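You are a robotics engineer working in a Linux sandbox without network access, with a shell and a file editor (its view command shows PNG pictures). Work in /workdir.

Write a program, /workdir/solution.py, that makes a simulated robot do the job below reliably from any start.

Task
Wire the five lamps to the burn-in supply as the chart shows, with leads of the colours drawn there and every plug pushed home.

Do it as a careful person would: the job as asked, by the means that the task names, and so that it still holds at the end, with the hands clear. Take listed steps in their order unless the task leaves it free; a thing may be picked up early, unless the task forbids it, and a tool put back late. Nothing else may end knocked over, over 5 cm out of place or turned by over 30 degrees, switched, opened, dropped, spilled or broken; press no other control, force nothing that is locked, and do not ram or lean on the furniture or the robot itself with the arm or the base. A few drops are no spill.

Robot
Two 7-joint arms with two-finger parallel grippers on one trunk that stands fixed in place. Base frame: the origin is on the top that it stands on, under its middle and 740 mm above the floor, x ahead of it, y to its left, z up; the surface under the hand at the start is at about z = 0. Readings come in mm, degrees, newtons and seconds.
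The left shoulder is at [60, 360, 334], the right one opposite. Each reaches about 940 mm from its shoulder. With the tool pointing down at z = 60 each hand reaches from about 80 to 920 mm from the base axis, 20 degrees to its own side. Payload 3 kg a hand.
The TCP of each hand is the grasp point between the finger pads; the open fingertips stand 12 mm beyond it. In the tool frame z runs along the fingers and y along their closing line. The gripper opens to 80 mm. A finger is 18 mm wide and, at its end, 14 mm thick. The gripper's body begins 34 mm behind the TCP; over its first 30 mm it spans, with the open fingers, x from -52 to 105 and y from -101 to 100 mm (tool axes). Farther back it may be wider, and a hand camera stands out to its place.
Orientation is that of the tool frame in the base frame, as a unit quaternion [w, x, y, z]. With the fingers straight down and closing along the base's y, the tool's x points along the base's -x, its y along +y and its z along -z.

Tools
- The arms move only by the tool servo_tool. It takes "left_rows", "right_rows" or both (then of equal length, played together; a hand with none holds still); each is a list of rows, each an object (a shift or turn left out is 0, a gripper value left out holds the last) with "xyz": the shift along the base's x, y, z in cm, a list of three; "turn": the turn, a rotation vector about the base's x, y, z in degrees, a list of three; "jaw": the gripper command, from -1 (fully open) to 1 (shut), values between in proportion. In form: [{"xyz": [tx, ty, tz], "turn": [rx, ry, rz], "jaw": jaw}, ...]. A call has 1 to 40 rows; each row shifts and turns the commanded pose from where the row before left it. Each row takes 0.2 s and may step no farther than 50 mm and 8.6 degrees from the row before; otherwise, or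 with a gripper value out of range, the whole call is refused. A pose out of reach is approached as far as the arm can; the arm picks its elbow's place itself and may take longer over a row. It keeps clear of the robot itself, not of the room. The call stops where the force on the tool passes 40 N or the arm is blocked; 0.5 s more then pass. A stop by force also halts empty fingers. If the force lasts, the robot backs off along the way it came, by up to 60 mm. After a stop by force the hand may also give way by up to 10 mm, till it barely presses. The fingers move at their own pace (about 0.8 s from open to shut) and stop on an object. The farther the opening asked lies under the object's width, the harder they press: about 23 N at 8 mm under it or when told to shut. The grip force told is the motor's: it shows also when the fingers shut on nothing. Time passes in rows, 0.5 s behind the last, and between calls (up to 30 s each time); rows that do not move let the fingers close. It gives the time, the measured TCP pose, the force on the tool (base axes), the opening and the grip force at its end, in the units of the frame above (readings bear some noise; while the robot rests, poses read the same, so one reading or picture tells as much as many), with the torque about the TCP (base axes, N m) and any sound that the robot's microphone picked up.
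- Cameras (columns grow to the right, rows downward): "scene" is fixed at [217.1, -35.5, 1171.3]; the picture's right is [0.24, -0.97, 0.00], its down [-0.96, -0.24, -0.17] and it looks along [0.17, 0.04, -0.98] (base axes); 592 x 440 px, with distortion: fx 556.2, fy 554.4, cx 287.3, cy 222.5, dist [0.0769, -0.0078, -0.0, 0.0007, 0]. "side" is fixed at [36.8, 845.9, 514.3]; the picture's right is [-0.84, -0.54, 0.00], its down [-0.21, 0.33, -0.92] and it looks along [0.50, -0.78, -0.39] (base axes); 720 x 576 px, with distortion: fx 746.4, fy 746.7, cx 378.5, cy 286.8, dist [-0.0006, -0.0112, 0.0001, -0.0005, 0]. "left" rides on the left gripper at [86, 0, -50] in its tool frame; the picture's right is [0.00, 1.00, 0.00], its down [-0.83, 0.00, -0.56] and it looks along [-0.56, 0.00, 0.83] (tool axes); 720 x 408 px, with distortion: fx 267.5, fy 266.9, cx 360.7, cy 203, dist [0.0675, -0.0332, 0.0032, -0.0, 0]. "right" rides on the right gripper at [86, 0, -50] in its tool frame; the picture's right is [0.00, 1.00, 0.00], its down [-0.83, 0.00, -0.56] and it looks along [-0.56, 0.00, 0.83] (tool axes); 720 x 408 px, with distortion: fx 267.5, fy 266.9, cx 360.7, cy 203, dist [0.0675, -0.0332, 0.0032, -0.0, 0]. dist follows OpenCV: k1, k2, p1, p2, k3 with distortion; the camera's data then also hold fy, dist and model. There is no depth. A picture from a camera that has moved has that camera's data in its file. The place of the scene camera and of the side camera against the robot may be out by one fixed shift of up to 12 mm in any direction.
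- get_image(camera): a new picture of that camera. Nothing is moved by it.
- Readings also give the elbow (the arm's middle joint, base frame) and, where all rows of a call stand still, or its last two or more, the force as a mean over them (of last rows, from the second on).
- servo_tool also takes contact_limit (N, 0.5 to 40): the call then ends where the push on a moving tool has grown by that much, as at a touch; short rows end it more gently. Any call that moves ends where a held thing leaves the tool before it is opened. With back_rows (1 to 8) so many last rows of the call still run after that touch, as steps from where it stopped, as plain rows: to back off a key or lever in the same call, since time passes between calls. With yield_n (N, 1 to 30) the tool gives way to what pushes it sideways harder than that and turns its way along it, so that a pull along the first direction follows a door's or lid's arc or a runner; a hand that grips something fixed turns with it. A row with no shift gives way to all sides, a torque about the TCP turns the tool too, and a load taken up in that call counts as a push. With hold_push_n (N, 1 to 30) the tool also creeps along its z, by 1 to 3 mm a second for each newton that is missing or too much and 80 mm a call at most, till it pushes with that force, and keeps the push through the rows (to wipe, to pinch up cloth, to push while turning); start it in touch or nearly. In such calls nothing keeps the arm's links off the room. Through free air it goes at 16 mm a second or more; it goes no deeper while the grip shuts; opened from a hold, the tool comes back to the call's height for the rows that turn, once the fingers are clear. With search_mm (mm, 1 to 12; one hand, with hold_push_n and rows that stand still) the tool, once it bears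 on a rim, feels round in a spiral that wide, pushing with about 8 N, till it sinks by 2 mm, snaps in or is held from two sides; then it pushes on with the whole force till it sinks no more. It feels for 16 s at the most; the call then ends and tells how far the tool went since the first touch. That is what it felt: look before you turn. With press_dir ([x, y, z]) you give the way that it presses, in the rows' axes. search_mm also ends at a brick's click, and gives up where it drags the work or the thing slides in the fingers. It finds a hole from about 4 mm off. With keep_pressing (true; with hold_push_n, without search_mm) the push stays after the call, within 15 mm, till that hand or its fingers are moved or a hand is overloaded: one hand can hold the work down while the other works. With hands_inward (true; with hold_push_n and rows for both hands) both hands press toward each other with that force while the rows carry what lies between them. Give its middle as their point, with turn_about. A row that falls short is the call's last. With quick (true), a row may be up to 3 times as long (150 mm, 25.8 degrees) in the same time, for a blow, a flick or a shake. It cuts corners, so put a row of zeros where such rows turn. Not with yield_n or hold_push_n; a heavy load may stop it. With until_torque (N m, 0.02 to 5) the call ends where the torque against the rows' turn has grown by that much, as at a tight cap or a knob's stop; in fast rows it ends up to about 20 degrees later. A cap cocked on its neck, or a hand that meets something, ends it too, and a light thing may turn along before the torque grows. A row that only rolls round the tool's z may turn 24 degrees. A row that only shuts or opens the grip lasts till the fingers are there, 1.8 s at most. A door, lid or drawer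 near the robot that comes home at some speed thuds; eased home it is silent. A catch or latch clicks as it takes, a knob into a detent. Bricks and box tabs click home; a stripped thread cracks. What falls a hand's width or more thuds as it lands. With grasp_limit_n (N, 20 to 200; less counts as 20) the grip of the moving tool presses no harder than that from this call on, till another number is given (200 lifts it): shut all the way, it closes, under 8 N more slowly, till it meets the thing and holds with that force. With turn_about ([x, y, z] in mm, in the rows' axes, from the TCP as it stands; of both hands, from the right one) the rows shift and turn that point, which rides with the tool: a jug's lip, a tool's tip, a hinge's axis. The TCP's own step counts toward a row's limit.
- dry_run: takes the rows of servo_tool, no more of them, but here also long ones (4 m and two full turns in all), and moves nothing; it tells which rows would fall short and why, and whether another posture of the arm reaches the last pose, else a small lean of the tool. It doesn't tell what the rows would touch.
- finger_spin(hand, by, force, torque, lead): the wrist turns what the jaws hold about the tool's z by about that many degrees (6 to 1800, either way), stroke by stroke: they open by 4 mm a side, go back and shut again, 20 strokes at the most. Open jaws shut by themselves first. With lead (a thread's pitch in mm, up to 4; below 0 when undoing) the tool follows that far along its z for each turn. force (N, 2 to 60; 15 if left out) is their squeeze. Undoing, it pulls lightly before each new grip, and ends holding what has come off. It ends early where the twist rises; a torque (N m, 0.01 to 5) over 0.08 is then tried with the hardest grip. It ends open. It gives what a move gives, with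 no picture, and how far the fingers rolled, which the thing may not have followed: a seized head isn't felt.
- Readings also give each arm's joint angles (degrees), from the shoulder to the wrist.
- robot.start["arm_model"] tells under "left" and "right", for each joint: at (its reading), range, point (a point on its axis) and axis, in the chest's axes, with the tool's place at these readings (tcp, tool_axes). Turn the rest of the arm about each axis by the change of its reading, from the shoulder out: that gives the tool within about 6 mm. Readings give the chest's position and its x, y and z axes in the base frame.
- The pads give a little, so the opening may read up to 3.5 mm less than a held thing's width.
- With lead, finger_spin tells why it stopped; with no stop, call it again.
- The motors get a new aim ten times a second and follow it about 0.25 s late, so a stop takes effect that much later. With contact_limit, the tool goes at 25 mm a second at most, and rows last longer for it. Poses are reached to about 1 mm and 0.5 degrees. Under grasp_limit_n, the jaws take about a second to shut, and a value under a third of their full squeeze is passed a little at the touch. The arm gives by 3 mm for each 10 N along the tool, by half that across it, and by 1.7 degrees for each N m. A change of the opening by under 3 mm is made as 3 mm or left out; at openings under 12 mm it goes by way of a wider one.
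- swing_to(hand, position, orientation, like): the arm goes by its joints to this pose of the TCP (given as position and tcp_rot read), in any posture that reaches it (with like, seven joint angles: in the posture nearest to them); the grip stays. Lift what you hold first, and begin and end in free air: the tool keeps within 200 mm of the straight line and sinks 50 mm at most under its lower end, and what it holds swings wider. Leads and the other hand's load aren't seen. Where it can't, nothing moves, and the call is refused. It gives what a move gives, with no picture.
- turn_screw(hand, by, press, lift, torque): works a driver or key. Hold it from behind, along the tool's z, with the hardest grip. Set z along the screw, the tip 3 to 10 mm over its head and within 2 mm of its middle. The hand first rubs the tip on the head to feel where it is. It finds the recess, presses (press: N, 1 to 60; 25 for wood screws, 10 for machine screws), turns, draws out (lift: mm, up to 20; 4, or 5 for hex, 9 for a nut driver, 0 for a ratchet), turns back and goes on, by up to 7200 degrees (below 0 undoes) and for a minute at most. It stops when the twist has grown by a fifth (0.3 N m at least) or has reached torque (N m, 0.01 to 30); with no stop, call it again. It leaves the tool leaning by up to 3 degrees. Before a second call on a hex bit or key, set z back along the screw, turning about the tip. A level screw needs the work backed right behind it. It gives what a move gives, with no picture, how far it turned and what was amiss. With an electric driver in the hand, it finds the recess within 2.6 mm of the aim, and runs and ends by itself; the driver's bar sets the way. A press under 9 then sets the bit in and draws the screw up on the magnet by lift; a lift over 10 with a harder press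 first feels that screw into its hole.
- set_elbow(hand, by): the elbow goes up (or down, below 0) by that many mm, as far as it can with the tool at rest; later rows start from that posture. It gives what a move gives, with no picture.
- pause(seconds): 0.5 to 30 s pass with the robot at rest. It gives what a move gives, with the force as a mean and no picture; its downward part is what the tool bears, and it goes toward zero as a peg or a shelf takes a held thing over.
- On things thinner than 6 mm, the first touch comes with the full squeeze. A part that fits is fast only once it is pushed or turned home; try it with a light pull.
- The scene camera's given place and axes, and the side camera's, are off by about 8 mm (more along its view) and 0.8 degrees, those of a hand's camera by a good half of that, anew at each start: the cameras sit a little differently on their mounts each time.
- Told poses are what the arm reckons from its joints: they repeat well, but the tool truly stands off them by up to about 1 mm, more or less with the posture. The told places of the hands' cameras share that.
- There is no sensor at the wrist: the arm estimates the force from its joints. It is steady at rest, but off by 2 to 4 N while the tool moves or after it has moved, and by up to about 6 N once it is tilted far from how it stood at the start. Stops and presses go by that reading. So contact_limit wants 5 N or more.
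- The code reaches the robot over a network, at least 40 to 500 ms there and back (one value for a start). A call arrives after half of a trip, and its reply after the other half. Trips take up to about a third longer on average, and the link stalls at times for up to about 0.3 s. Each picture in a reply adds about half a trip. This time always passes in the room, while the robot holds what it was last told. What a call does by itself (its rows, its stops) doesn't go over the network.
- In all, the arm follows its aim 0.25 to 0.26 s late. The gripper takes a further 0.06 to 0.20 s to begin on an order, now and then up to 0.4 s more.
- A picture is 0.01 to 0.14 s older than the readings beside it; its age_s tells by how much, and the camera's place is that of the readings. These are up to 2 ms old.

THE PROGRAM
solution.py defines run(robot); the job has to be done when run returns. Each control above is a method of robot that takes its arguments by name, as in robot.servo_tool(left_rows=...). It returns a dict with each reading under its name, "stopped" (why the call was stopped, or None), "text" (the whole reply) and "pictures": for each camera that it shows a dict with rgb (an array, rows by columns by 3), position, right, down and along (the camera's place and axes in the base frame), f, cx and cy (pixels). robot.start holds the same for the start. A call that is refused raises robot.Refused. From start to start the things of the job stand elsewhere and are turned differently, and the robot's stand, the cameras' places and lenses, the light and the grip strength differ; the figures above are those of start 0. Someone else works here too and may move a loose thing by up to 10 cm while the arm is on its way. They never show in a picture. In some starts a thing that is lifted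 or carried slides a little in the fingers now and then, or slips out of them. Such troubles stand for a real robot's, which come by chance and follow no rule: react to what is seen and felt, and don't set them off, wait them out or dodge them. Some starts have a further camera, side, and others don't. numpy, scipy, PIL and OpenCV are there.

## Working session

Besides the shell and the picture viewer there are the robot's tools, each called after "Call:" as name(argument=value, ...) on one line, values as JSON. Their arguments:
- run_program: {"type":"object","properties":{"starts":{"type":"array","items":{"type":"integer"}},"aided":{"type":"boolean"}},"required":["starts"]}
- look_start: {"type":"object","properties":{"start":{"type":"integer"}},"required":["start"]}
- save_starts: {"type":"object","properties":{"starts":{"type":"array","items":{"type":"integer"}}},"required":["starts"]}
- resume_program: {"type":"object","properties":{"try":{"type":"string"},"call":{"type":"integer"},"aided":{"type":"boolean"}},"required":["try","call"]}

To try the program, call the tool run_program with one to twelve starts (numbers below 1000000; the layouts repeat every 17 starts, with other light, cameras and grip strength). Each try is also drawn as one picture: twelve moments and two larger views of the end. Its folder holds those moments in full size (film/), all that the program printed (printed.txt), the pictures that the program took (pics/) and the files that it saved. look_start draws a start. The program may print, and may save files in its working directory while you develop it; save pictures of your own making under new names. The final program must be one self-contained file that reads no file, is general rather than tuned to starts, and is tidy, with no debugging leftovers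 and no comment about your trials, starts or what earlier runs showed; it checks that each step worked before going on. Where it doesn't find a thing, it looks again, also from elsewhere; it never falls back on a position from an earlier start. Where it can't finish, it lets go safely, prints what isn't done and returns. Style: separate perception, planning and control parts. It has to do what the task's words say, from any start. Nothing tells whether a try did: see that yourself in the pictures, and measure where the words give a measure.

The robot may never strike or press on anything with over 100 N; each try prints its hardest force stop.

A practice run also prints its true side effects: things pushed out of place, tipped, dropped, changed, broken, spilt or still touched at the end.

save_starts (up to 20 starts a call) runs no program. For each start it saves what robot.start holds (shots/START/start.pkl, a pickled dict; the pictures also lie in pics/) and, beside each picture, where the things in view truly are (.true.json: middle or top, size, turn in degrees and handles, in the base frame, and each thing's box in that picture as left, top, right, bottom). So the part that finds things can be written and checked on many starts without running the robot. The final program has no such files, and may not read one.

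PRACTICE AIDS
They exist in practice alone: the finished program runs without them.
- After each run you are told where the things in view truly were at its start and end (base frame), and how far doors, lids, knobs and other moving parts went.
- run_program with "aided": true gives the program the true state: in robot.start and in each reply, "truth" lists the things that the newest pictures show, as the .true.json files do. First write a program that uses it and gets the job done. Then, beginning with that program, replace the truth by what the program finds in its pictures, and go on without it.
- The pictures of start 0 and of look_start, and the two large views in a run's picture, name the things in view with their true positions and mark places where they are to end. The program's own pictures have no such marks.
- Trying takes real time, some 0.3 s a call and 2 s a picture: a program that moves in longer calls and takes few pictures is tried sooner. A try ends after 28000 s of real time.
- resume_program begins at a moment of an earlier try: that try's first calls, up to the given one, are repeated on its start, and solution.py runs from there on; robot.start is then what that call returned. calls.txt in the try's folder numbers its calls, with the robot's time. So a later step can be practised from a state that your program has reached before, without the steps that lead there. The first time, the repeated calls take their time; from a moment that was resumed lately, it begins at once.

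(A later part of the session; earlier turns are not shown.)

```bash
cd /workdir; ls; ls dev | head -100; wc -l src/*.py; cat src/13_leads.py
```

```text
dev
pics
runs
shots
solution.py
src
start0
v
base.py
build.sh
cal.pkl
cam.py
debug.py
ed.py
ends.py
kin.py
lg.sh
lib.py
lq.sh
maps.py
mkres.py
mm.py
mont.py
replay.py
shots.py
src_rev10a
src_rev10b
src_rev11
src_rev2
src_rev3
src_rev5
src_rev6
src_rev7
src_rev8
src_rev9a
t1.py
t10.py
t11.py
t12.py
t13.py
t14.py
t15.py
t16.py
t17.py
t18.py
t19.py
t2.py
t20.py
t21.pkl
t21.py
t22.py
t23.pkl
t23.py
t3.py
t30.py
t31.py
t32.py
t33.py
t34.py
t35.py
t4.py
t40.py
t41.py
t42.py
t43.py
t5.py
t50.py
t51.py
t52.py
t6.py
t60.py
t61.py
t62.py
t63.py
t64.py
t7.py
t8.py
t9.py
x_collect.py
x_confirm.py
x_exp.py
x_go.py
x_hook.py
x_lift.py
x_reach.py
x_rock.py
x_slip.py
x_state.py
x_t.py
x_tow.py
  195 src/00_head.py
   59 src/10_view.py
   73 src/11_supply.py
   55 src/12_chart.py
  108 src/13_leads.py
   80 src/14_scene.py
  499 src/20_plan.py
  149 src/30_arms.py
  412 src/40_job.py
 1630 total
Plug = namedtuple("Plug", "colour xyz yaw score")


def plug_template(sight):
    """Points round a plug, in the level plane of its axis, and weights: positive on its outline's inside."""
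    along, across = np.meshgrid(np.arange(-35.5, 26.0), np.arange(-15.5, 16.0))
    points = np.stack([along, across, 0 * along], -1).reshape(-1, 3)
    ray = points[:, None] + np.linspace(-7, 7, 15)[:, None] * sight / sight[2]
    x, r = ray[..., 0], np.hypot(ray[..., 1], ray[..., 2])
    body = np.maximum(r - PLUG_RADIUS, np.maximum(x - PLUG_FRONT, -PLUG_BACK - x))
    tail = np.maximum(r - np.interp(x, [-PLUG_END - 1, -PLUG_END, -PLUG_BACK], [2.0, 2.7, 4.2]), x)
    outside = np.minimum(body, tail).min(axis=1)
    weights = np.clip(-outside, -1, 1)[outside < 4]
    return points[outside < 4], weights / weights[weights > 0].sum()


PLUG_FROM_ABOVE = plug_template(UP)


class TableMap:
    """What one picture shows of the leads, as a top-down map with a layer for each colour."""

    def __init__(self, view, low, high, step, solids, height=PLUG_RADIUS):
        self.eye, self.low, self.step = view.position, np.asarray(low[:2], float), step
        self.points = grid([0, 0, height], heading(0), heading(90),
                           np.arange(low[0], high[0], step), np.arange(low[1], high[1], step))
        self.seen = view.shows(self.points) & (view.project(self.points)[..., 1] < view.finger_row)
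        for solid in solids:
            self.seen[self.seen] = ~solid.hides(view.position, self.points[self.seen], 3.0)
        rgb = view.sample(self.points)
        ratio = rgb / np.maximum(np.median(rgb[self.seen], axis=0), 1) if self.seen.any() else np.ones_like(rgb)
        ratio = cv2.GaussianBlur(ratio, None, 0.6)
        saturation = np.ptp(ratio, axis=-1) / (ratio.mean(axis=-1) + 0.1)
        hue = nearest_hue(ratio)
        self.layers = {colour: np.clip(1.2 * saturation / level - 0.7, 0, 1) * (hue == index) * self.seen
                       for index, (colour, level) in enumerate(zip(COLOURS, EDGE_SATURATIONS))}
        light = ratio.max(axis=-1)
        disc = cv2.getStructuringElement(cv2.MORPH_ELLIPSE, (2 * int(15 / step) + 1,) * 2)
        around = cv2.dilate(np.minimum(light, 1.1) * self.seen, disc)
        around = cv2.erode(np.where(self.seen, around, 9).astype(np.float32), disc)
        shade, plain = light / np.maximum(around, 0.15), np.clip(1 - 2 * sum(self.layers.values()), 0, 1) * self.seen
        self.layers["black"] = np.clip((0.72 - shade) / 0.32, 0, 1) * plain
        self.shadowless = {**self.layers, "black": np.clip((0.56 - shade) / 0.2, 0, 1) * plain}
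        self.soft = {colour: cv2.GaussianBlur(layer, None, 1.5 / step) for colour, layer in self.layers.items()}
        self.thick = {colour: cv2.GaussianBlur(layer, None, 4.0 / step) for colour, layer in self.layers.items()}

    def values(self, image, points):
        """What one of the map's images holds at the points."""
        cells = (np.asarray(points)[..., :2] - self.low) / self.step
        return map_coordinates(image, np.moveaxis(cells, -1, 0), order=1)

    def marks(self, colour):
        """The places that show this colour."""
        return self.points[self.layers[colour] > (0.65 if colour == "black" else 0.3)]

    def plugs(self, colour):
        """The plugs of this colour."""
        thick, found = self.thick[colour].copy(), []
        for _ in range(6):
            if thick.max() < 0.6:
                break
            place = self.points[np.unravel_index(thick.argmax(), thick.shape)]
            plug = self.fit_plug(colour, place)
            thick[np.linalg.norm(self.points - place, axis=-1) < 12] = 0
            if plug.score > 0.66 and all(np.linalg.norm(plug.xyz - other.xyz) > 10 for other in found):
                found.append(plug)
                thick[np.linalg.norm(self.points - plug.xyz, axis=-1) < 22] = 0
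        return found

    def fit_plug(self, colour, place):
        """The plug whose outline best fits what shows round a place."""
        def misfit(values, template):
            return -self.values(self.shadowless[colour], Frame(*values).world(template[0])) @ template[1]

        starts = [np.r_[(place + shift * heading(yaw))[:2], yaw]
                  for yaw in range(-180, 180, 15) for shift in (-7, 0, 7)]
        best, fits = min(starts, key=lambda values: misfit(values, PLUG_FROM_ABOVE)), []
        for guess in (best, best + [0, 0, 180]):
            template = plug_template((place - self.eye) @ turn("z", guess[2]))
            simplex = guess + np.vstack([np.zeros(3), np.diag([3, 3, 6])])
            fits.append(minimize(misfit, guess, args=(template,), method="Nelder-Mead",
                                 options={"initial_simplex": simplex, "xatol": 0.1, "fatol": 1e-3}))
        fit = min(fits, key=lambda fit: fit.fun)
        return Plug(colour, np.r_[fit.x[:2], place[2]], wrap(fit.x[2]), -fit.fun)


def socket_map(view, supply):
    """A map of the plane in which the supply's plugs lie."""
    corners = supply.world(box((-90, -200, 0), (-4, 200, 0)))
    return TableMap(view, corners.min(axis=0), corners.max(axis=0), 0.5, [], SOCKETS["supply"][0, 2])


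def stand_out(maps, supply, socket, colour):
    """How far a plug stands out of its socket, told by where its body's flanks end; None if they don't show."""
    backs, gaps = np.arange(-8.0, 14.0, 0.25), []
    for table, side in product(maps, (1, -1)):
        _, across, height = supply.local(table.eye) - socket
        flank = side * (PLUG_RADIUS - 1.3) * np.hypot(across, height) / height
        strip = supply.world(socket + lattice(-2 * PLUG_FRONT - backs, (flank,), (0,)))
        own = table.values(table.shadowless[colour], strip)
        hidden = max(table.values(table.shadowless[lead], strip).max() for lead in COLOURS if lead != colour)
        gap = backs[0] + 0.25 * own.sum()
        blur = 0.25 * np.abs(own - (backs < gap)).sum()
        if abs(across) < height and hidden < 0.5 and -3 < gap < 10 and blur < 1.5:
            gaps.append(gap)
    return float(np.median(gaps)) if len(gaps) > 1 else None
```

```bash
cd /workdir; cat src/40_job.py
```

```text
class GiveUp(Exception):
    """The job cannot go on."""


class Job:
    """Runs the work: look, take a plug, push it home, check, and so on till all ten are in."""

    def __init__(self, robot):
        self.arms = Arms(robot)
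        self.plan = None
        self.last_hand = "left"
        self.doubts = []            # the ends that were not seen to be home at the last look
        self.pressed = Counter()    # how often each end was pressed again since it went in

    def view_from(self, hand, pose):
        self.arms.travel(hand, pose, opening=80)
        return self.arms.look(hand)

    def study(self):
        """Find and read the chart, find the supply, and fit both cameras to it."""
        chart, wiring = self.study_chart()
        supply, supplies = self.find_supply(), {}
        for hand in HANDS:
            self.arms.mounts[hand], supplies[hand] = self.calibrate(hand, supply)
            self.last_hand = hand
        self.plan = Planner(supplies, chart, wiring)

    def study_chart(self):
        for pose in (pose_at(400, 340, 380, 0, -22), pose_at(330, 250, 400, 0, -15), pose_at(450, 450, 380, 0, -22),
                     pose_at(380, 0, 400, 0, -22), pose_at(330, -200, 400, -20, -22)):
            view = self.view_from("left", pose)
            chart = find_chart(view)
            wiring = chart and read_chart(view, chart)
            if wiring:
                return chart, wiring
        raise GiveUp("the chart could not be read")

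    def find_supply(self):
        for pose in (pose_at(430, 0, 380, 0, 15), pose_at(430, -150, 400, 0, 10), pose_at(520, 150, 420, 0, 10)):
            supply = find_supply(self.view_from("left", pose))
            if supply:
                return supply
        raise GiveUp("the supply was not found")

    def calibrate(self, hand, supply):
        """Picture the sockets from several sides. Gives the camera's mount and the supply's frame for this hand."""
        pictures, side = [], SIDE[hand]
        self.arms.travel(hand, Pose(supply.world([-50, -40 * side, TRAVEL_HEIGHT]), supply.yaw), opening=80)
        for views in (((-50, 0, 175, 0, -15), (-40, 70, 150, -35, -10), (-55, 0, 90, 0, 0), (-50, -60, 150, 10, -10)),
                      ((-70, -30, 120, 0, -10), (-30, -90, 170, 20, -5), (-40, 20, 140, -20, 0))):
            for x, y, z, yaw, pitch in views:
                pose = Pose(supply.world([x, y * side, z]), supply.yaw + yaw * side, pitch)
                while reach_margin(hand, pose) < 15:
                    pose = pose.shifted(-10 * side * supply.axes[:, 1])
                self.arms.move(hand, pose)
                pictures.append(self.arms.look(hand).picture)
            result = calibrate(pictures, supply)
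            if result:
                return result
        raise GiveUp("the supply's sockets were not found")

    def survey(self, wide=False):
        """Map the table in front of the supply and on both sides of it."""
        maps = []
        for hand in (self.last_hand, other(self.last_hand)):
            maps += [TableMap(self.view_from(hand, pose), low, high, 1.5, self.plan.solids())
                     for pose, low, high in self.plan.lookouts(hand, not maps, wide)]
            self.arms.park(hand)
        return Scene(maps, self.plan.supply)

    def close_look(self, hold, exact):
        """The hold as it shows from the hand's present place, or None."""
        hand, place = hold.hand, self.arms.aim[hold.hand].xyz
        table = TableMap(self.arms.look(hand), place - 120, place + 120, 0.8, self.plan.solids(),
                         PLUG_RADIUS if hold.plug else CABLE_RADIUS)
        scene = Scene([table], self.plan.supply)
        if not hold.plug:
            return self.plan.pinch(scene, hold.colour, hand, hold.place, hold.yaw, hold.pose.pitch)
        plug = min(scene.plugs_of(hold.colour), key=lambda plug: np.linalg.norm(plug.xyz - hold.place), default=None)
        return plug and self.plan.grasp(scene, plug, hand, exact)

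    def aim_at(self, hold, exact):
        """Hover over a hold and look at it again from close by. Gives the hold as it is seen now, or None.

        A lead that has eluded the hand more than once is pulled out of its tangle by a poor hold too.
        """
        arms, hand = self.arms, hold.hand
        bold = not exact and self.plan.elusive(hold.colour)
        worst = max(hold.cost, FAIR_GRASP) + 1 if exact else WORST_GRASP
        if not arms.travel(hand, hold.pose.at_height(LOOK_HEIGHT), opening=80):
            return None
        for _ in range(3):
            hover, seen = arms.aim[hand], self.close_look(hold, exact)
            if not seen or abs(seen.pose.yaw - hover.yaw) > 60:
                return hold if bold else None
            if seen.cost > worst and not bold:
                return None
            hold = seen._replace(ahead=hold.ahead)
            if np.linalg.norm((hold.pose.xyz - hover.xyz)[:2]) < 30 and abs(hold.pose.yaw - hover.yaw) < 15:
                return hold
            if not arms.move(hand, hold.pose.at_height(LOOK_HEIGHT)):
                return None
        return None

    def touch_down(self, hand, pose):
        """Go down to a pose gently, and stay just short of what the fingers meet on the way."""
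        self.arms.move(hand, pose.shifted(6.5 * UP), contact_limit=8)
        if not self.arms.move(hand, pose, contact_limit=6, stride=0.5):
            self.arms.move(hand, self.arms.aim[hand].shifted(1.2 * UP))

    def shut_on(self, hold):
        """Lower the fingers round a hold and shut them; for a cable, which may arch, also higher up.

        Tells whether they hold what they should.
        """
        arms, hand = self.arms, hold.hand
        if arms.move(hand, hold.pose.shifted(65 * UP), hold.pose.shifted(18 * UP), opening=hold.opening, stride=25):
            self.touch_down(hand, hold.pose if hold.plug else hold.pose.shifted(-3.5 * UP))
            arms.shut(hand)
        for _ in range(3):
            if not hold.plug and arms.opening(hand) < CABLE_WIDTHS[0]:
                arms.move(hand, opening=hold.opening, rest=3)
                arms.move(hand, arms.aim[hand].shifted(16 * UP))
                arms.shut(hand)
        return self.holds(hold) and arms.opening(hand) < (PLUG_WIDTHS if hold.plug else CABLE_WIDTHS)[1]

    def holds(self, hold):
        """Whether the plug or the cable is still between the fingers."""
        return self.arms.opening(hold.hand) > (PLUG_WIDTHS if hold.plug else CABLE_WIDTHS)[0]

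    def let_go(self, hand, opening=GRASP_OPENING):
        """Leave what a hand holds on the table."""
        self.arms.move(hand, opening=opening, rest=4)
        self.arms.move(hand, self.arms.aim[hand].shifted(60 * UP), stride=20)
        self.arms.shed(hand)

    def back_off(self, hand):
        """Leave a plug in its socket."""
        self.arms.move(hand, opening=GRASP_OPENING, rest=4)
        clear = self.arms.aim[hand].shifted(-15 * heading(self.arms.aim[hand].yaw))
        self.arms.move(hand, clear, clear.shifted(60 * UP), stride=20)

    def take(self, hold, exact):
        """Take a loose plug or a cable. Gives the hold as taken, or None."""
        self.last_hand = hold.hand
        seen = self.aim_at(hold, exact)
        if seen and self.shut_on(seen):
            return seen
        if seen:
            self.let_go(hold.hand)
        self.plan.failures.append(hold)
        return None

    def take_seated(self, hold):
        """Take hold of a plug in its socket. Tells whether that worked."""
        self.last_hand = hold.hand
        return self.arms.travel(hold.hand, hold.pose.shifted(65 * UP), opening=hold.opening) and self.shut_on(hold)

    def carry(self, hold, poses):
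        """Carry a hold through the poses, gently in case the lead is caught. Tells whether it got there.

        At the end of a high stretch the elbow is raised, or it would stay in the arm's way on the way down.
        """
        self.plan.on_top = hold.colour
        top = max((count for count, pose in enumerate(poses, 1) if pose.xyz[2] > TRAVEL_HEIGHT), default=len(poses))
        if top < len(poses):
            if not self.carry(hold, poses[:top]):
                return False
            self.arms.raise_elbow(hold.hand)
            poses = poses[top:]
        return self.holds(hold) and self.arms.move(hold.hand, *poses, contact_limit=SNAG_FORCE) and self.holds(hold)

    def lay(self, hold, way):
        """Carry a hold along a way that ends on the table, and leave it there. Tells whether it got there.

        A cable, or a plug that has slid down to its tail, is let go while it still hangs: pressed down,
        it springs up and hooks onto a finger.
        """
        if not way:
            return False
        if not self.holds(hold):
            hold = hold._replace(plug=None)
        end = way[-1].shifted((18 if hold.plug else max(CABLE_DROP, 0.7 * abs(hold.ahead))) * UP)
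        if not self.carry(hold, [*(pose for pose in way[:-1] if pose.xyz[2] > end.xyz[2]), end]):
            return False
        if hold.plug:
            self.touch_down(hold.hand, way[-1])
        self.let_go(hold.hand, opening=GRASP_OPENING if hold.plug else 80)
        return True

    def release(self, hand):
        """Lower whatever a hand still holds till it rests on something, and let go."""
        opening = self.arms.opening(hand)
        if CABLE_WIDTHS[0] < opening < GRASP_OPENING - 8:
            height = GRASP_HEIGHT + (CABLE_DROP if opening < CABLE_WIDTHS[1] else 5)
            self.arms.move(hand, self.arms.aim[hand].at_height(height), contact_limit=8)
        self.let_go(hand)

    def put_back(self, hold, way):
        """Bring a lead that is caught back along its way, and press home the plug that it has tugged at."""
        tugged = "force" in (self.arms.state["stopped"] or "")
        self.plan.failures.append(hold)
        if not self.lay(hold, retraced([hold.pose, *way], self.arms.position(hold.hand))):
            self.release(hold.hand)
        if tugged and (hold.colour, "supply") in self.plan.plugged:
            self.reseat((hold.colour, "supply"))

    def way_down(self, scene, hold):
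        """The best way along which the arm can lay down what it holds; empty if there is none."""
        layings = self.plan.layings(hold, self.arms.aim[hold.hand], self.plan.landings(scene, hold.colour))
        for _, landing, way in islice(layings, 24):
            if self.arms.can(hold.hand, *way):
                self.plan.used_spots.append((hold.colour, landing.xyz))
                return way
        return []

    def set_aside(self, scene, hold):
        """Lay a plug that is held before its socket on the table. Where it is caught, try to put it in instead."""
        start, way = self.arms.aim[hold.hand], self.way_down(scene, hold)
        if not self.lay(hold, way):
            self.plan.failures.append(hold)
            back = retraced([start, *way], self.arms.position(hold.hand))
            if not (self.carry(hold, back) and self.plug_in(hold)):
                self.release(hold.hand)

    def move_lead(self, scene, hold):
        """Lay a lead out afresh, so that a plug of it can be grasped."""
        taken = self.take(hold, exact=False)
        if taken:
            way = self.way_down(scene, taken)
            if not self.lay(taken, way):
                self.put_back(taken, way)

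    def rock(self, hand, seat, snaps):
        """Press a plug that jams in its socket's mouth, and tilt it up and down about that till it snaps in."""
        arms, axis = self.arms, heading(seat.yaw)
        mouth = seat.xyz + (PLUG_FRONT + GRASP_BEHIND) * axis - (GRASP_HEIGHT - PLUG_RADIUS) * UP
        for pitch in (0, -7, -14, -21, 0, 7):
            if arms.heard["snap"] == snaps:
                start = arms.aim[hand]
                swing = start._replace(pitch=pitch).axes @ start.axes.T
                tilted = Pose(mouth + swing @ (start.xyz - mouth), start.yaw, pitch)
                arms.press(hand, axis, PUSH_FORCE, tilted, spin=1.5, rest=4)

    def regrip(self, hand, seat):
        """Take a plug that has entered its socket anew, and press it fully home: it may sit askew or have slid.

        The way back is gone twice: the first time takes up what the arm has given under the push.
        """
        axis = heading(seat.yaw)
        self.arms.move(hand, opening=GRASP_OPENING - 6, rest=2)
        for _ in range(2):
            self.arms.move(hand, seat.shifted(-5 * axis), stride=5)
        self.arms.shut(hand)
        if self.arms.opening(hand) > PLUG_WIDTHS[0]:
            self.arms.press(hand, axis, PUSH_FORCE, rest=6)

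    def push_home(self, hold):
        """Feel the held plug into its socket. Tells whether it snapped in."""
        arms, hand = self.arms, hold.hand
        seat = self.plan.seat(hand, hold.colour)
        axis, snaps = heading(seat.yaw), arms.heard["snap"]

        def short():
            return (seat.xyz - arms.position(hand)) @ axis

        for up in (0, 5, -4):
            if not self.carry(hold, [seat.shifted(up * UP - STAND_OFF * axis)]):
                return False
            arms.move(hand, seat.shifted(up * UP - (PIN + 4) * axis), stride=2, contact_limit=6)
            arms.press(hand, axis, PUSH_FORCE - 2, rest=3, search_mm=5)
            if arms.state["stopped"] or short() < 7.5:
                self.rock(hand, seat, snaps)
            entered = short() < 4
            if entered:
                self.regrip(hand, seat)
            if arms.heard["snap"] > snaps:
                return True
            arms.move(hand, arms.aim[hand].shifted((short() - STAND_OFF) * axis), stride=10)
            if entered:
                break
        return False

    def plug_in(self, hold):
        """Push the held plug home and leave it there. Tells whether that worked."""
        if not self.push_home(hold):
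            return False
        end = (hold.colour, self.plan.next_row(hold.colour))
        self.plan.plugged.append(end)
        self.pressed[end] = 0
        self.back_off(hold.hand)
        return True

    def connect(self, scene, hold, spot):
        """Take a plug, bring it to its socket and push it home."""
        taken = self.take(hold, exact=True)
        if not taken:
            return
        if spot is not None:
            self.plan.used_spots.append((hold.colour, spot))
        way = self.plan.carry_way(taken, spot)
        if not self.carry(taken, way):
            self.put_back(taken, way)
        elif self.plug_in(taken):
            self.plan.stuck = []
        else:
            self.set_aside(scene, taken)

    def unplug(self, scene, end):
        """Pull a plug out and lay it on the table, drawing its lead out straight."""
        hold, pops = self.plan.seated_hold(*end), self.arms.heard["pop"]
        if self.take_seated(hold):
            self.arms.move(hold.hand, hold.pose.shifted(-STAND_OFF * heading(hold.yaw)), stride=5)
            self.arms.heard["pop"] = pops
            self.plan.plugged.remove(end)
            self.set_aside(scene, hold._replace(pose=hold.pose.at_height(GRASP_HEIGHT)))
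        else:
            self.plan.failures.append(hold)
            self.leave_socket(hold, end)

    def leave_socket(self, hold, end):
        """Take the hand away from a socket, noting whether its fingers had found it empty."""
        down = self.arms.position(hold.hand)[2] < hold.pose.xyz[2] + 3
        if down and self.arms.opening(hold.hand) < PLUG_WIDTHS[0]:
            self.plan.plugged.remove(end)
        self.back_off(hold.hand)

    def reseat(self, end):
        """Feel whether a plug is still in its socket, and press it home."""
        hold = self.plan.seated_hold(*end)
        if self.take_seated(hold):
            self.arms.press(hold.hand, heading(hold.yaw), PUSH_FORCE, rest=6)
        self.leave_socket(hold, end)

    def doubtful(self):
        """The supply's plugs that are not seen to be home. They are looked at from many sides, past the cables."""
        plan, maps = self.plan, []
        hand = plan.inspector()
        supply, (first, *rest) = plan.supplies[hand], plan.inspection(hand)
        self.arms.travel(hand, first, opening=80)
        for pose in (first, *rest):
            self.arms.move(hand, pose)
            maps.append(socket_map(self.arms.look(hand), supply))
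        self.last_hand = hand
        gaps = {end: stand_out(maps, supply, plan.socket(*end), end[0]) for end in plan.plugged if end[1] == "supply"}
        return [end for end, gap in gaps.items() if gap is None or gap > HOME_GAP]

    def inspect(self):
        """Check the plugs, as a tug can ease them out without a sound. Tells whether all ten are home.

        The supply's plugs lie among the cables, so only doubtful ones are pressed again, twice at the most.
        """
        self.arms.heard["pop"] = 0
        self.doubts = self.doubtful()
        loose = [end for end in self.doubts if self.pressed[end] < 2]
        self.pressed.update(loose)
        for end in loose + [end for end in self.plan.plugged if end[1] == "lamp"]:
            self.reseat(end)
        return not (loose or self.plan.undone() or self.arms.heard["pop"])

    def attempt(self, scene, leads, worst):
        """Do the most promising task on these leads that the arm can. Tells whether there was one."""
        for _, hold, way, connects, spot in islice(self.plan.tasks(scene, leads, worst), 60):
            if self.arms.can(hold.hand, *self.arms.way_to(hold.hand, hold.pose), *way):
                if connects:
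                    self.connect(scene, hold, spot)
                else:
                    self.move_lead(scene, hold)
                return True
        return False

    def step(self):
        """Look at the table and do something for the leads that are due; else free them; else try any lead anew."""
        plan = self.plan
        for wide, worst in ((False, FAIR_GRASP), (True, WORST_GRASP)):
            scene = self.survey(wide)
            if self.attempt(scene, plan.wanted(any_lead=wide), worst):
                return
        end, plan.stuck = plan.to_unplug(scene), plan.wanted()
        if end:
            self.unplug(scene, end)
            return
        plan.stuck, plan.failures = [], plan.failures[-1:]
        if not self.attempt(scene, plan.undone(), WORST_GRASP):
            raise GiveUp("no way was found to take the remaining leads")

    def work(self):
        self.study()
        for _ in range(MOST_STEPS):
            if self.plan.undone() and not self.arms.heard["pop"]:
                self.step()
            elif self.inspect():
                return
        raise GiveUp("too many attempts failed")

    def withdraw(self):
        """Put down what is still held and take both hands clear."""
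        for hand in (self.last_hand, other(self.last_hand)):
            if self.arms.opening(hand) < GRASP_OPENING - 8:
                self.release(hand)
            self.arms.park(hand)


def run(robot):
    job = Job(robot)
    try:
        job.work()
        if job.doubts:
            print("Pressed, but not seen to be home in the supply:", *(colour for colour, _ in job.doubts))
    except (GiveUp, robot.Refused) as trouble:
        print(f"Not done: {trouble}. Leads not known to be wired:", *(job.plan.undone() if job.plan else COLOURS))
    job.withdraw()
```

```bash
cd /workdir; cat src/00_head.py src/10_view.py; cat dev/t64.py dev/t63.py dev/replay.py dev/debug.py
```

```text
"""Wire the five lamps to the burn-in supply as the chart shows.

The chart is read and the supply is located with the hands' cameras. Then, over and over, the table is mapped, a plug
is chosen, grasped after a second look from close by, and pressed into its socket till it is heard to snap in.
A lead whose plugs cannot be grasped is first laid out afresh. At the end all ten plugs are checked.

Lengths are in mm, angles in degrees and forces in newtons, in the robot's base frame unless said otherwise.
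"""
import re
from collections import Counter, namedtuple
from contextlib import suppress
from heapq import merge
from itertools import chain, islice, product

import cv2
import numpy as np
from scipy.ndimage import map_coordinates
from scipy.optimize import least_squares, minimize
from scipy.spatial import ConvexHull, cKDTree
from scipy.spatial.transform import Rotation

UP, NOWHERE = np.array([0.0, 0.0, 1.0]), np.zeros((0, 3))

# The robot.
HANDS = ("left", "right")
SIDE = {"left": 1, "right": -1}
SHOULDER, WRIST = np.array([60.0, 360.0, 334.0]), 210.0
FINGERS_DOWN = np.diag([-1.0, 1.0, -1.0])
FINGERTIP_FROM_CAMERA = np.array([0.0, 28.0, 94.0])

# The supply and its lamps, in its own frame: from the foot of its front face's middle, x into the face.
SOCKET_PITCH, SOCKET_RADIUS = 65.0, 7.0
SOCKETS = {
    "supply": np.array([[0.0, SOCKET_PITCH * (2 - i), 40.0] for i in range(5)]),
    "lamp": np.array([[80.0, SOCKET_PITCH * (2 - i), 98.0] for i in range(5)]),
}
LENS_X, LENS_Z, LENS_RADIUS = 109.0, 132.0, 19.0
TABLE_HALF_WIDTH, TABLE_BEHIND_SUPPLY = 740.0, 290.0

# The chart: its lean, the pitch of its columns, and how far up its face the lamps' tiles and the lines' ends are.
CHART_LEAN, CHART_PITCH, CHART_TILES = np.radians(28.0), 66.7, 229.0
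CHART_STUBS = {"lamp": 191.0, "supply": 86.0}

# The leads. Hues and saturations are relative to the background; a plug's lengths count from its body's middle.
COLOURS = ("red", "orange", "green", "blue", "black")
HUES = np.array([0.0, -28.0, -145.0, 103.0])
EDGE_SATURATIONS = (0.55, 0.6, 0.36, 0.63)
PLUG_RADIUS, PLUG_FRONT, PLUG_BACK, PLUG_END, PIN = 7.0, 14.0, 12.0, 24.0, 10.0
CABLE_LENGTH, CABLE_RADIUS, SHADOW_WIDTH, TRACE_STEP = 400.0, 2.0, 6.0, 6.0

# Holds: how the fingers are set, what they read with a plug or a cable between them, and what a hold may cost.
GRASP_OPENING, GRASP_HEIGHT, GRASP_BEHIND = 28.0, 14.5, 2.0
PINCH_PITCHES = (0.0, -15.0, 18.0, 32.0)
PLUG_WIDTHS, CABLE_WIDTHS = (12.0, 14.9), (0.7, 4.4)
FAIR_GRASP, WORST_GRASP, MOVING_COST = 4.0, 6.5, 2.0

# Ways: their heights, and their distances from things, from the other arm's shoulder and from the supply.
LOOK_HEIGHT, TOW_HEIGHT, INSPECTION_HEIGHT, OVER_LAMPS, TRAVEL_HEIGHT = 110.0, 110.0, 160.0, 180.0, 320.0
HANG_HEIGHT, HANG_BEHIND, HOIST = 440.0, 55.0, 140.0
CABLE_DROP, CABLE_RECOIL = 88.0, 42.0
CLEARANCE, STAND_OFF = 4.0, 26.0
LOW_BERTH, HIGH_BERTH, SUPPLY_BERTH = 275.0, 330.0, (-40.0, 200.0)

SNAG_FORCE, PUSH_FORCE, HOME_GAP = 12.0, 22.0, 1.7
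MOST_STEPS = 60


# ----------------------------------------------------------------------------------------------------------------------
# Geometry
# ----------------------------------------------------------------------------------------------------------------------


def other(hand):
    return HANDS[1 - HANDS.index(hand)]


def turn(axis, degrees):
    """The matrix of a turn about "y" or "z"."""
    c, s = np.cos(np.radians(degrees)), np.sin(np.radians(degrees))
    return np.array([[c, -s, 0], [s, c, 0], [0, 0, 1]] if axis == "z" else [[c, 0, s], [0, 1, 0], [-s, 0, c]])


def heading(yaw):
    return np.array([np.cos(np.radians(yaw)), np.sin(np.radians(yaw)), 0.0])


def bearing(vector):
    return float(np.degrees(np.arctan2(vector[1], vector[0])))


def wrap(degrees):
    return (degrees + 180.0) % 360.0 - 180.0


class Frame:
    """A frame standing on the table: an origin and a turn about the vertical."""

    def __init__(self, x, y, yaw):
        self.origin, self.yaw = np.array([x, y, 0.0]), yaw
        self.axes = turn("z", yaw)

    def world(self, points):
        return np.asarray(points, float) @ self.axes.T + self.origin

    def local(self, points):
        return (np.asarray(points, float) - self.origin) @ self.axes


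class Pose(namedtuple("Pose", "xyz yaw pitch", defaults=(0.0, 0.0))):
    """A hand's pose. With no yaw and pitch, the fingers point down and close along y."""

    @property
    def axes(self):
        return turn("z", self.yaw) @ turn("y", self.pitch) @ FINGERS_DOWN

    def shifted(self, shift):
        return self._replace(xyz=np.asarray(self.xyz, float) + shift)

    def at_height(self, z):
        return self._replace(xyz=np.array([self.xyz[0], self.xyz[1], z]))


def pose_at(x, y, z, yaw=0.0, pitch=0.0):
    return Pose(np.array([x, y, z], float), yaw, pitch)


def lattice(xs, ys, zs):
    return np.array(list(product(xs, ys, zs)), float)


def box(low, high):
    return lattice(*zip(low, high))


def line(start, end, pitch=12.0):
    return np.linspace(start, end, int(np.linalg.norm(end - start) / pitch) + 2)


def grid(origin, u_axis, v_axis, u_values, v_values):
    """Points of a plane; rows run along u, columns along v."""
    return (np.asarray(origin, float) + np.asarray(u_values)[:, None, None] * u_axis
            + np.asarray(v_values)[None, :, None] * v_axis)


def thinned(points, cell=2.0):
    """One of the points for each cell of the table."""
    return points[np.unique(np.round(points[:, :2] / cell), axis=0, return_index=True)[1]]


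class Solid:
    """A convex obstacle."""

    def __init__(self, corners):
        planes = np.unique(ConvexHull(corners).equations.round(5), axis=0).astype(np.float32)
        self.normals, self.offsets = planes[:, :3], planes[:, 3]

    def clearance(self, points):
        return (np.asarray(points, np.float32) @ self.normals.T + self.offsets).max(axis=-1)

    def hides(self, eye, points, margin):
        """Which of the points lie behind the solid, or in it, as seen from the eye."""
        enter, leave = np.zeros(points.shape[:-1]), np.ones(points.shape[:-1])
        for normal, offset in zip(self.normals, self.offsets - margin):
            near, far = eye @ normal + offset, points @ normal + offset
            crossing = near / np.where(far == near, 1e-9, near - far)
            if near > 0:
                enter = np.maximum(enter, np.where(far < near, crossing, 2.0))
            else:
                leave = np.minimum(leave, np.where(far > near, crossing, 1.0))
        return enter <= leave


def supply_solids(supply):
    parts = [((0, -173, 0), (171, 173, 69)), ((79, -161, 69), (141, 161, 135)),
             ((17, -199, 0), (45, 199, 12)), ((125, -199, 0), (153, 199, 12))]
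    return [Solid(supply.world(box(*part))) for part in parts]


def on_chart(along, up):
    """A point of the chart's face, in the chart's frame."""
    along, up = np.broadcast_arrays(along, up)
    return np.stack([up * np.sin(CHART_LEAN), along, up * np.cos(CHART_LEAN)], -1)


def chart_solid(chart):
    sides = np.array([-178.0, 246.0])
    foot, top = on_chart(sides, 0.0), on_chart(sides, 303.0)
    return Solid(chart.world(np.vstack([foot, top, foot + [195, 0, 0]])))


WORK_AREA = Solid(box((-20, -640, 0), (640, 640, 100)))
ROBOT_SOLIDS = [Solid(box((-90, -70, 0), (70, 70, 600)))] + [
    Solid(box((-100, 360 * side - 105, 0), (140, 360 * side + 100, 400))) for side in (1, -1)]


# ----------------------------------------------------------------------------------------------------------------------
# Perception
# ----------------------------------------------------------------------------------------------------------------------


class View:
    """A picture with its camera, whose told place is corrected by the mount: a shift and a rotation vector."""

    def __init__(self, picture, mount=np.zeros(6)):
        self.picture = picture
        self.rgb = picture["rgb"]
        told = np.array([picture["right"], picture["down"], picture["along"]], float).T
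        self.position = np.asarray(picture["position"], float) + told @ mount[:3]
        self.axes = told @ Rotation.from_rotvec(mount[3:], degrees=True).as_matrix()
        self.focal = np.array([picture["f"], picture.get("fy", picture["f"])], float)
        self.centre = np.array([picture["cx"], picture["cy"]], float)
        self.dist = np.asarray(picture.get("dist", np.zeros(5)), float)
        self.finger_row = self.project(picture["position"] + told @ FINGERTIP_FROM_CAMERA)[1] - 4

    def project(self, points):
        """Pixels of base-frame points; far outside the picture for points out of view."""
        seen = (np.asarray(points, float) - self.position) @ self.axes
        depth = np.maximum(seen[..., 2], 1e-3)
        x, y = seen[..., 0] / depth, seen[..., 1] / depth
        k1, k2, p1, p2, k3 = self.dist
        r2 = np.minimum(x * x + y * y, 3.0)
        gain = 1 + r2 * (k1 + r2 * (k2 + r2 * k3))
        bent = np.stack([x * gain + 2 * p1 * x * y + p2 * (r2 + 2 * x * x),
                         y * gain + p1 * (r2 + 2 * y * y) + 2 * p2 * x * y], -1)
        bent = np.where((r2 < 3.0)[..., None], bent, 10.0)
        return bent * self.focal + self.centre

    def shows(self, points, border=3):
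        """Which of the points lie within the picture."""
        pixels = self.project(points)
        size = np.array(self.rgb.shape[1::-1])
        return np.all((pixels > border) & (pixels < size - 1 - border), axis=-1)

    def sample(self, points, image=None):
        """Values of the picture, or of an image like it, at a 2-D array of points."""
        image = self.rgb.astype(np.float32) if image is None else image
        pixels = self.project(points).astype(np.float32)
        return cv2.remap(image, pixels[..., 0], pixels[..., 1], cv2.INTER_LINEAR)


def ring_match(image, step, radius, band):
    """Correlation at each pixel with a disc's rim, bright inside."""
    half = int(np.ceil((radius + band) / step))
    r = np.hypot(*np.mgrid[-half:half + 1, -half:half + 1]) * step
    ring = (np.abs(r - radius) <= band).astype(np.float32)
    ring /= ring.sum()
    shape = np.clip((radius - r) / (0.5 * band) + 0.5, 0, 1)
    shape = (shape - (shape * ring).sum())
    kernel = (shape * ring / np.sqrt((shape ** 2 * ring).sum())).astype(np.float32)
    mean = cv2.filter2D(image, -1, ring)
    spread = np.sqrt(np.maximum(cv2.filter2D(image * image, -1, ring) - mean * mean, 0) + 9.0)
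    return cv2.filter2D(image, -1, kernel) / spread


from replay import *; import time
plan,m,L,scene,n=replay('045_start168'); L=load('046_start168')
sup=plan.supplies['right']; t=time.time()
maps=[socket_map(View(s['pic'],m[s['cam']]),sup) for s in L]; print(time.time()-t)
for c in COLOURS:
    print(c,stand_out(maps,sup,plan.socket(c,'supply'),c),[None if g is None else round(g,1) for g in [stand_out([t],sup,plan.socket(c,'supply'),c) for t in maps]])
from replay import *
plan,m,L,scene,n=replay('045_start164'); ims=[]
for s in L:
    if 'inspect' in s['by']:
        v=View(s['pic'],m[s['cam']]); sup=plan.supplies[s['cam']]
        print(s['n'],[round(seat_cover(v,sup,'supply',plan.wiring[c]['supply'],c),2) for c in COLOURS])
        G=sup.world(grid([0,0,40],heading(0),heading(90),np.arange(40,-150,-.6),np.arange(180,-180,-.6)))
        ims.append(np.clip(v.sample(G),0,255).astype(np.uint8))
save('b.png',tile(ims,2))
plan,m,L,scene,n=replay('045_start168'); L=load('046_start168'); ims=[]
for s in L:
    v=View(s['pic'],m[s['cam']]); sup=plan.supplies[s['cam']]
    G=sup.world(grid([0,0,40],heading(0),heading(90),np.arange(10,-50,-.25),np.arange(150,-150,-.25)))
    im=np.clip(v.sample(G),0,255).astype(np.uint8); im[40,::3]=255; im[40+104,::3]=255; ims.append(im[:200]); print(sup.local(v.position))
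save('a.png',tile(ims[:6],1))
from lib import *; from shots import *; import re
np.set_printoptions(precision=1, suppress=True, legacy="1.25")
def replay(run):
    """-> plan, mounts, L, scenes: list of (shots, plugged)"""
    L=load(run); log=open(f'/workdir/runs/{run}/log.txt').read().split('\n')
    v=View([s for s in L if 'study_chart' in s['by']][-1]['pic']); chart=find_chart(v); wiring=read_chart(v,chart)
    sup=find_supply(View([s for s in L if 'find_supply' in s['by']][-1]['pic'])); mounts={};sups={}
    for h in HANDS: mounts[h],sups[h]=calibrate([s['pic'] for s in L if 'calibrate' in s['by'] and s['cam']==h],sup)
    plan=Planner(sups,chart,wiring); sv=[];cur=[];pl=[]
    for l in log:
        m=re.search(r'shot(\d+)',l)
        if m and 'survey' in L[int(m[1])]['by']: cur.append(L[int(m[1])])
        if l.startswith(' scene'): sv.append((cur,list(pl))); cur=[]
        if l.startswith('   pushed ') and l.endswith(('snap',' 1')):
            c=l.split()[1]; pl.append((c,'lamp' if (c,'supply') in pl else 'supply'))
    def scene(k):
        shots,plan.plugged=sv[k][0],list(sv[k][1]); maps=[]
        for s in shots:
            h=s['cam']; p=np.array(s['state'][h+'_position'])
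            _,lo,hi=min(plan.lookouts(h,True,True),key=lambda t:np.linalg.norm(t[0].xyz-p))
            maps.append(TableMap(View(s['pic'],mounts[h]),lo,hi,1.5,plan.solids()))
        return Scene(maps,plan.supply)
    return plan,mounts,L,scene,len(sv)
def fmt(h): return f"{h.colour} {h.hand} {h.pose.xyz} yaw {h.pose.yaw:.0f} p {h.pose.pitch} op {h.opening} cost {h.cost:.1f} ahead {h.ahead:.0f}"

# ---------------- development hooks ----------------
import pickle as _pickle, time as _time, traceback as _tb
_LOG = []
import builtins as _b
_F = []
def print(*a, **k):
    if not _F: _F.append(open('log.txt', 'w'))
    _b.print(*a, file=_F[0], flush=True)
    if a and not str(a[0]).startswith(' '): _b.print(*a)
class _Spy:
    def __init__(s, robot):
        s._r = robot; s.start = robot.start; s.Refused = robot.Refused; s.n = 0; s.last = robot.start
    def __getattr__(s, name):
        f = getattr(s._r, name)
        def call(**kw):
            s.n += 1
            try:
                r = f(**kw)
            except s.Refused as e:
                print(f'  #{s.n} {name} REFUSED {e}'); raise
            if name == 'get_image':
                cam = kw['camera']; p = dict(r['pictures'][cam])
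                p['png'] = cv2.imencode('.png', p.pop('rgb'))[1]
                _LOG.append(dict(n=s.n, cam=cam, pic=p, truth=r.get('truth'), state={k: v for k, v in s.last.items() if k.startswith(('left', 'right'))}, tag=_TAG[0], by='/'.join([f.name for f in _tb.extract_stack() if f.name != 'g'][-5:-2])))
                print(f'  #{s.n} image {cam} shot{len(_LOG)-1}')
            elif name == 'dry_run':
                print(f'  #{s.n} dry', r['text'][:170].replace('\n', ' | '))
            else:
                s.last = r
                if r['stopped'] and r['stopped'] not in _SEEN: _SEEN.add(r['stopped']); print('  STOPPED', repr(r['stopped']))
                h = kw.get('hand') or ('left' if 'left_rows' in kw else 'right')
                ex = [l for l in r['text'].split('\n') if not l.startswith(('left_', 'right_', 'chest', 'clock', 'truth', 'left joints', 'right joints'))]
                print(f"  #{s.n} {name[:5]} {h[0]} t={r['clock']:.0f} p={r[h+'_position']} F={r[h+'_contact_force']} w={r[h+'_gripper_width']} j={[round(j) for j in r[h+'_joint angles']]}", *ex)
            return r
        return call
_TAG = [""]; _SEEN = set()
np.set_printoptions(precision=1, suppress=True, legacy="1.25")
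_run = run
def run(robot):
    t = _time.time()
    try:
        _run(_Spy(robot))
    finally:
        _pickle.dump(_LOG, open('shots.pkl', 'wb'))
        print('real time', round(_time.time() - t), 'cpu', round(_time.process_time()))

def _wrap(cls, name, before=None, after=None):
    f = getattr(cls, name)
    def g(self, *a, **k):
        if before: before(self, *a, **k)
        r = f(self, *a, **k)
        if after: after(self, r, *a, **k)
        return r
    setattr(cls, name, g)
_SN = [0, 0]
def _pushed(s, r, hold):
    seat = s.plan.seat(hold.hand, hold.colour)
    print("   pushed", hold.colour, hold.hand, np.round(Frame(*seat.xyz[:2], seat.yaw).local(s.arms.position(hold.hand)) - seat.xyz[2] * UP, 1), int(r))
    if not r: print("FAILED push", hold.colour)
def _scene(s, scene, wide=False):
    print(" scene", [(p.colour, *np.round(p.xyz[:2]).tolist(), round(p.yaw), round(p.score, 2), len(scene.cable_of(p))) for p in scene.plugs])
_wrap(Job, "close_look", after=lambda s, r, *a: print("  close", r))
_wrap(Job, "take", after=lambda s, r, hold, exact: r or print("MISSED", hold.colour))
_wrap(Job, "way_down", after=lambda s, r, *a: print(" landing", r and r[-1]))
_wrap(Job, "lay", after=lambda s, r, hold, way: r or print("FAILED lay", hold.colour))
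_wrap(Job, "put_back", before=lambda s, hold, way: print("PUTBACK", hold.colour, s.arms.state["stopped"]))
_wrap(Job, "move_lead", before=lambda s, scene, hold: print(" tow", hold))
_wrap(Job, "connect", before=lambda s, scene, hold, spot: print(" connect", hold, s.plan.next_row(hold.colour), spot))
_wrap(Job, "unplug", before=lambda s, scene, end: print("UNPLUG", end))
_wrap(Job, "reseat", before=lambda s, end: print(" reseat", end))
_wrap(Job, "regrip", before=lambda s, *a: print(" regrip"))
_wrap(Job, "push_home", after=_pushed)
_wrap(Job, "survey", after=_scene)
_wrap(Job, "step", before=lambda s: _SN.__setitem__(0, _SN[0] + 1))
_wrap(Job, "inspect", before=lambda s: print("inspect", s.arms.heard["pop"]))
_wrap(Job, "inspect", after=lambda s, r: r and print("done in", _SN[0], "clock", round(s.arms.state["clock"])))
_stand_out = stand_out
def stand_out(maps, supply, socket, colour):
    r = _stand_out(maps, supply, socket, colour); _GAPS.append((colour, r and round(r, 1))); return r
_GAPS = []
_wrap(Job, "doubtful", after=lambda s, r: (print("gaps", *[f"{c}:{g}" for c, g in _GAPS]), _GAPS.clear()))
```

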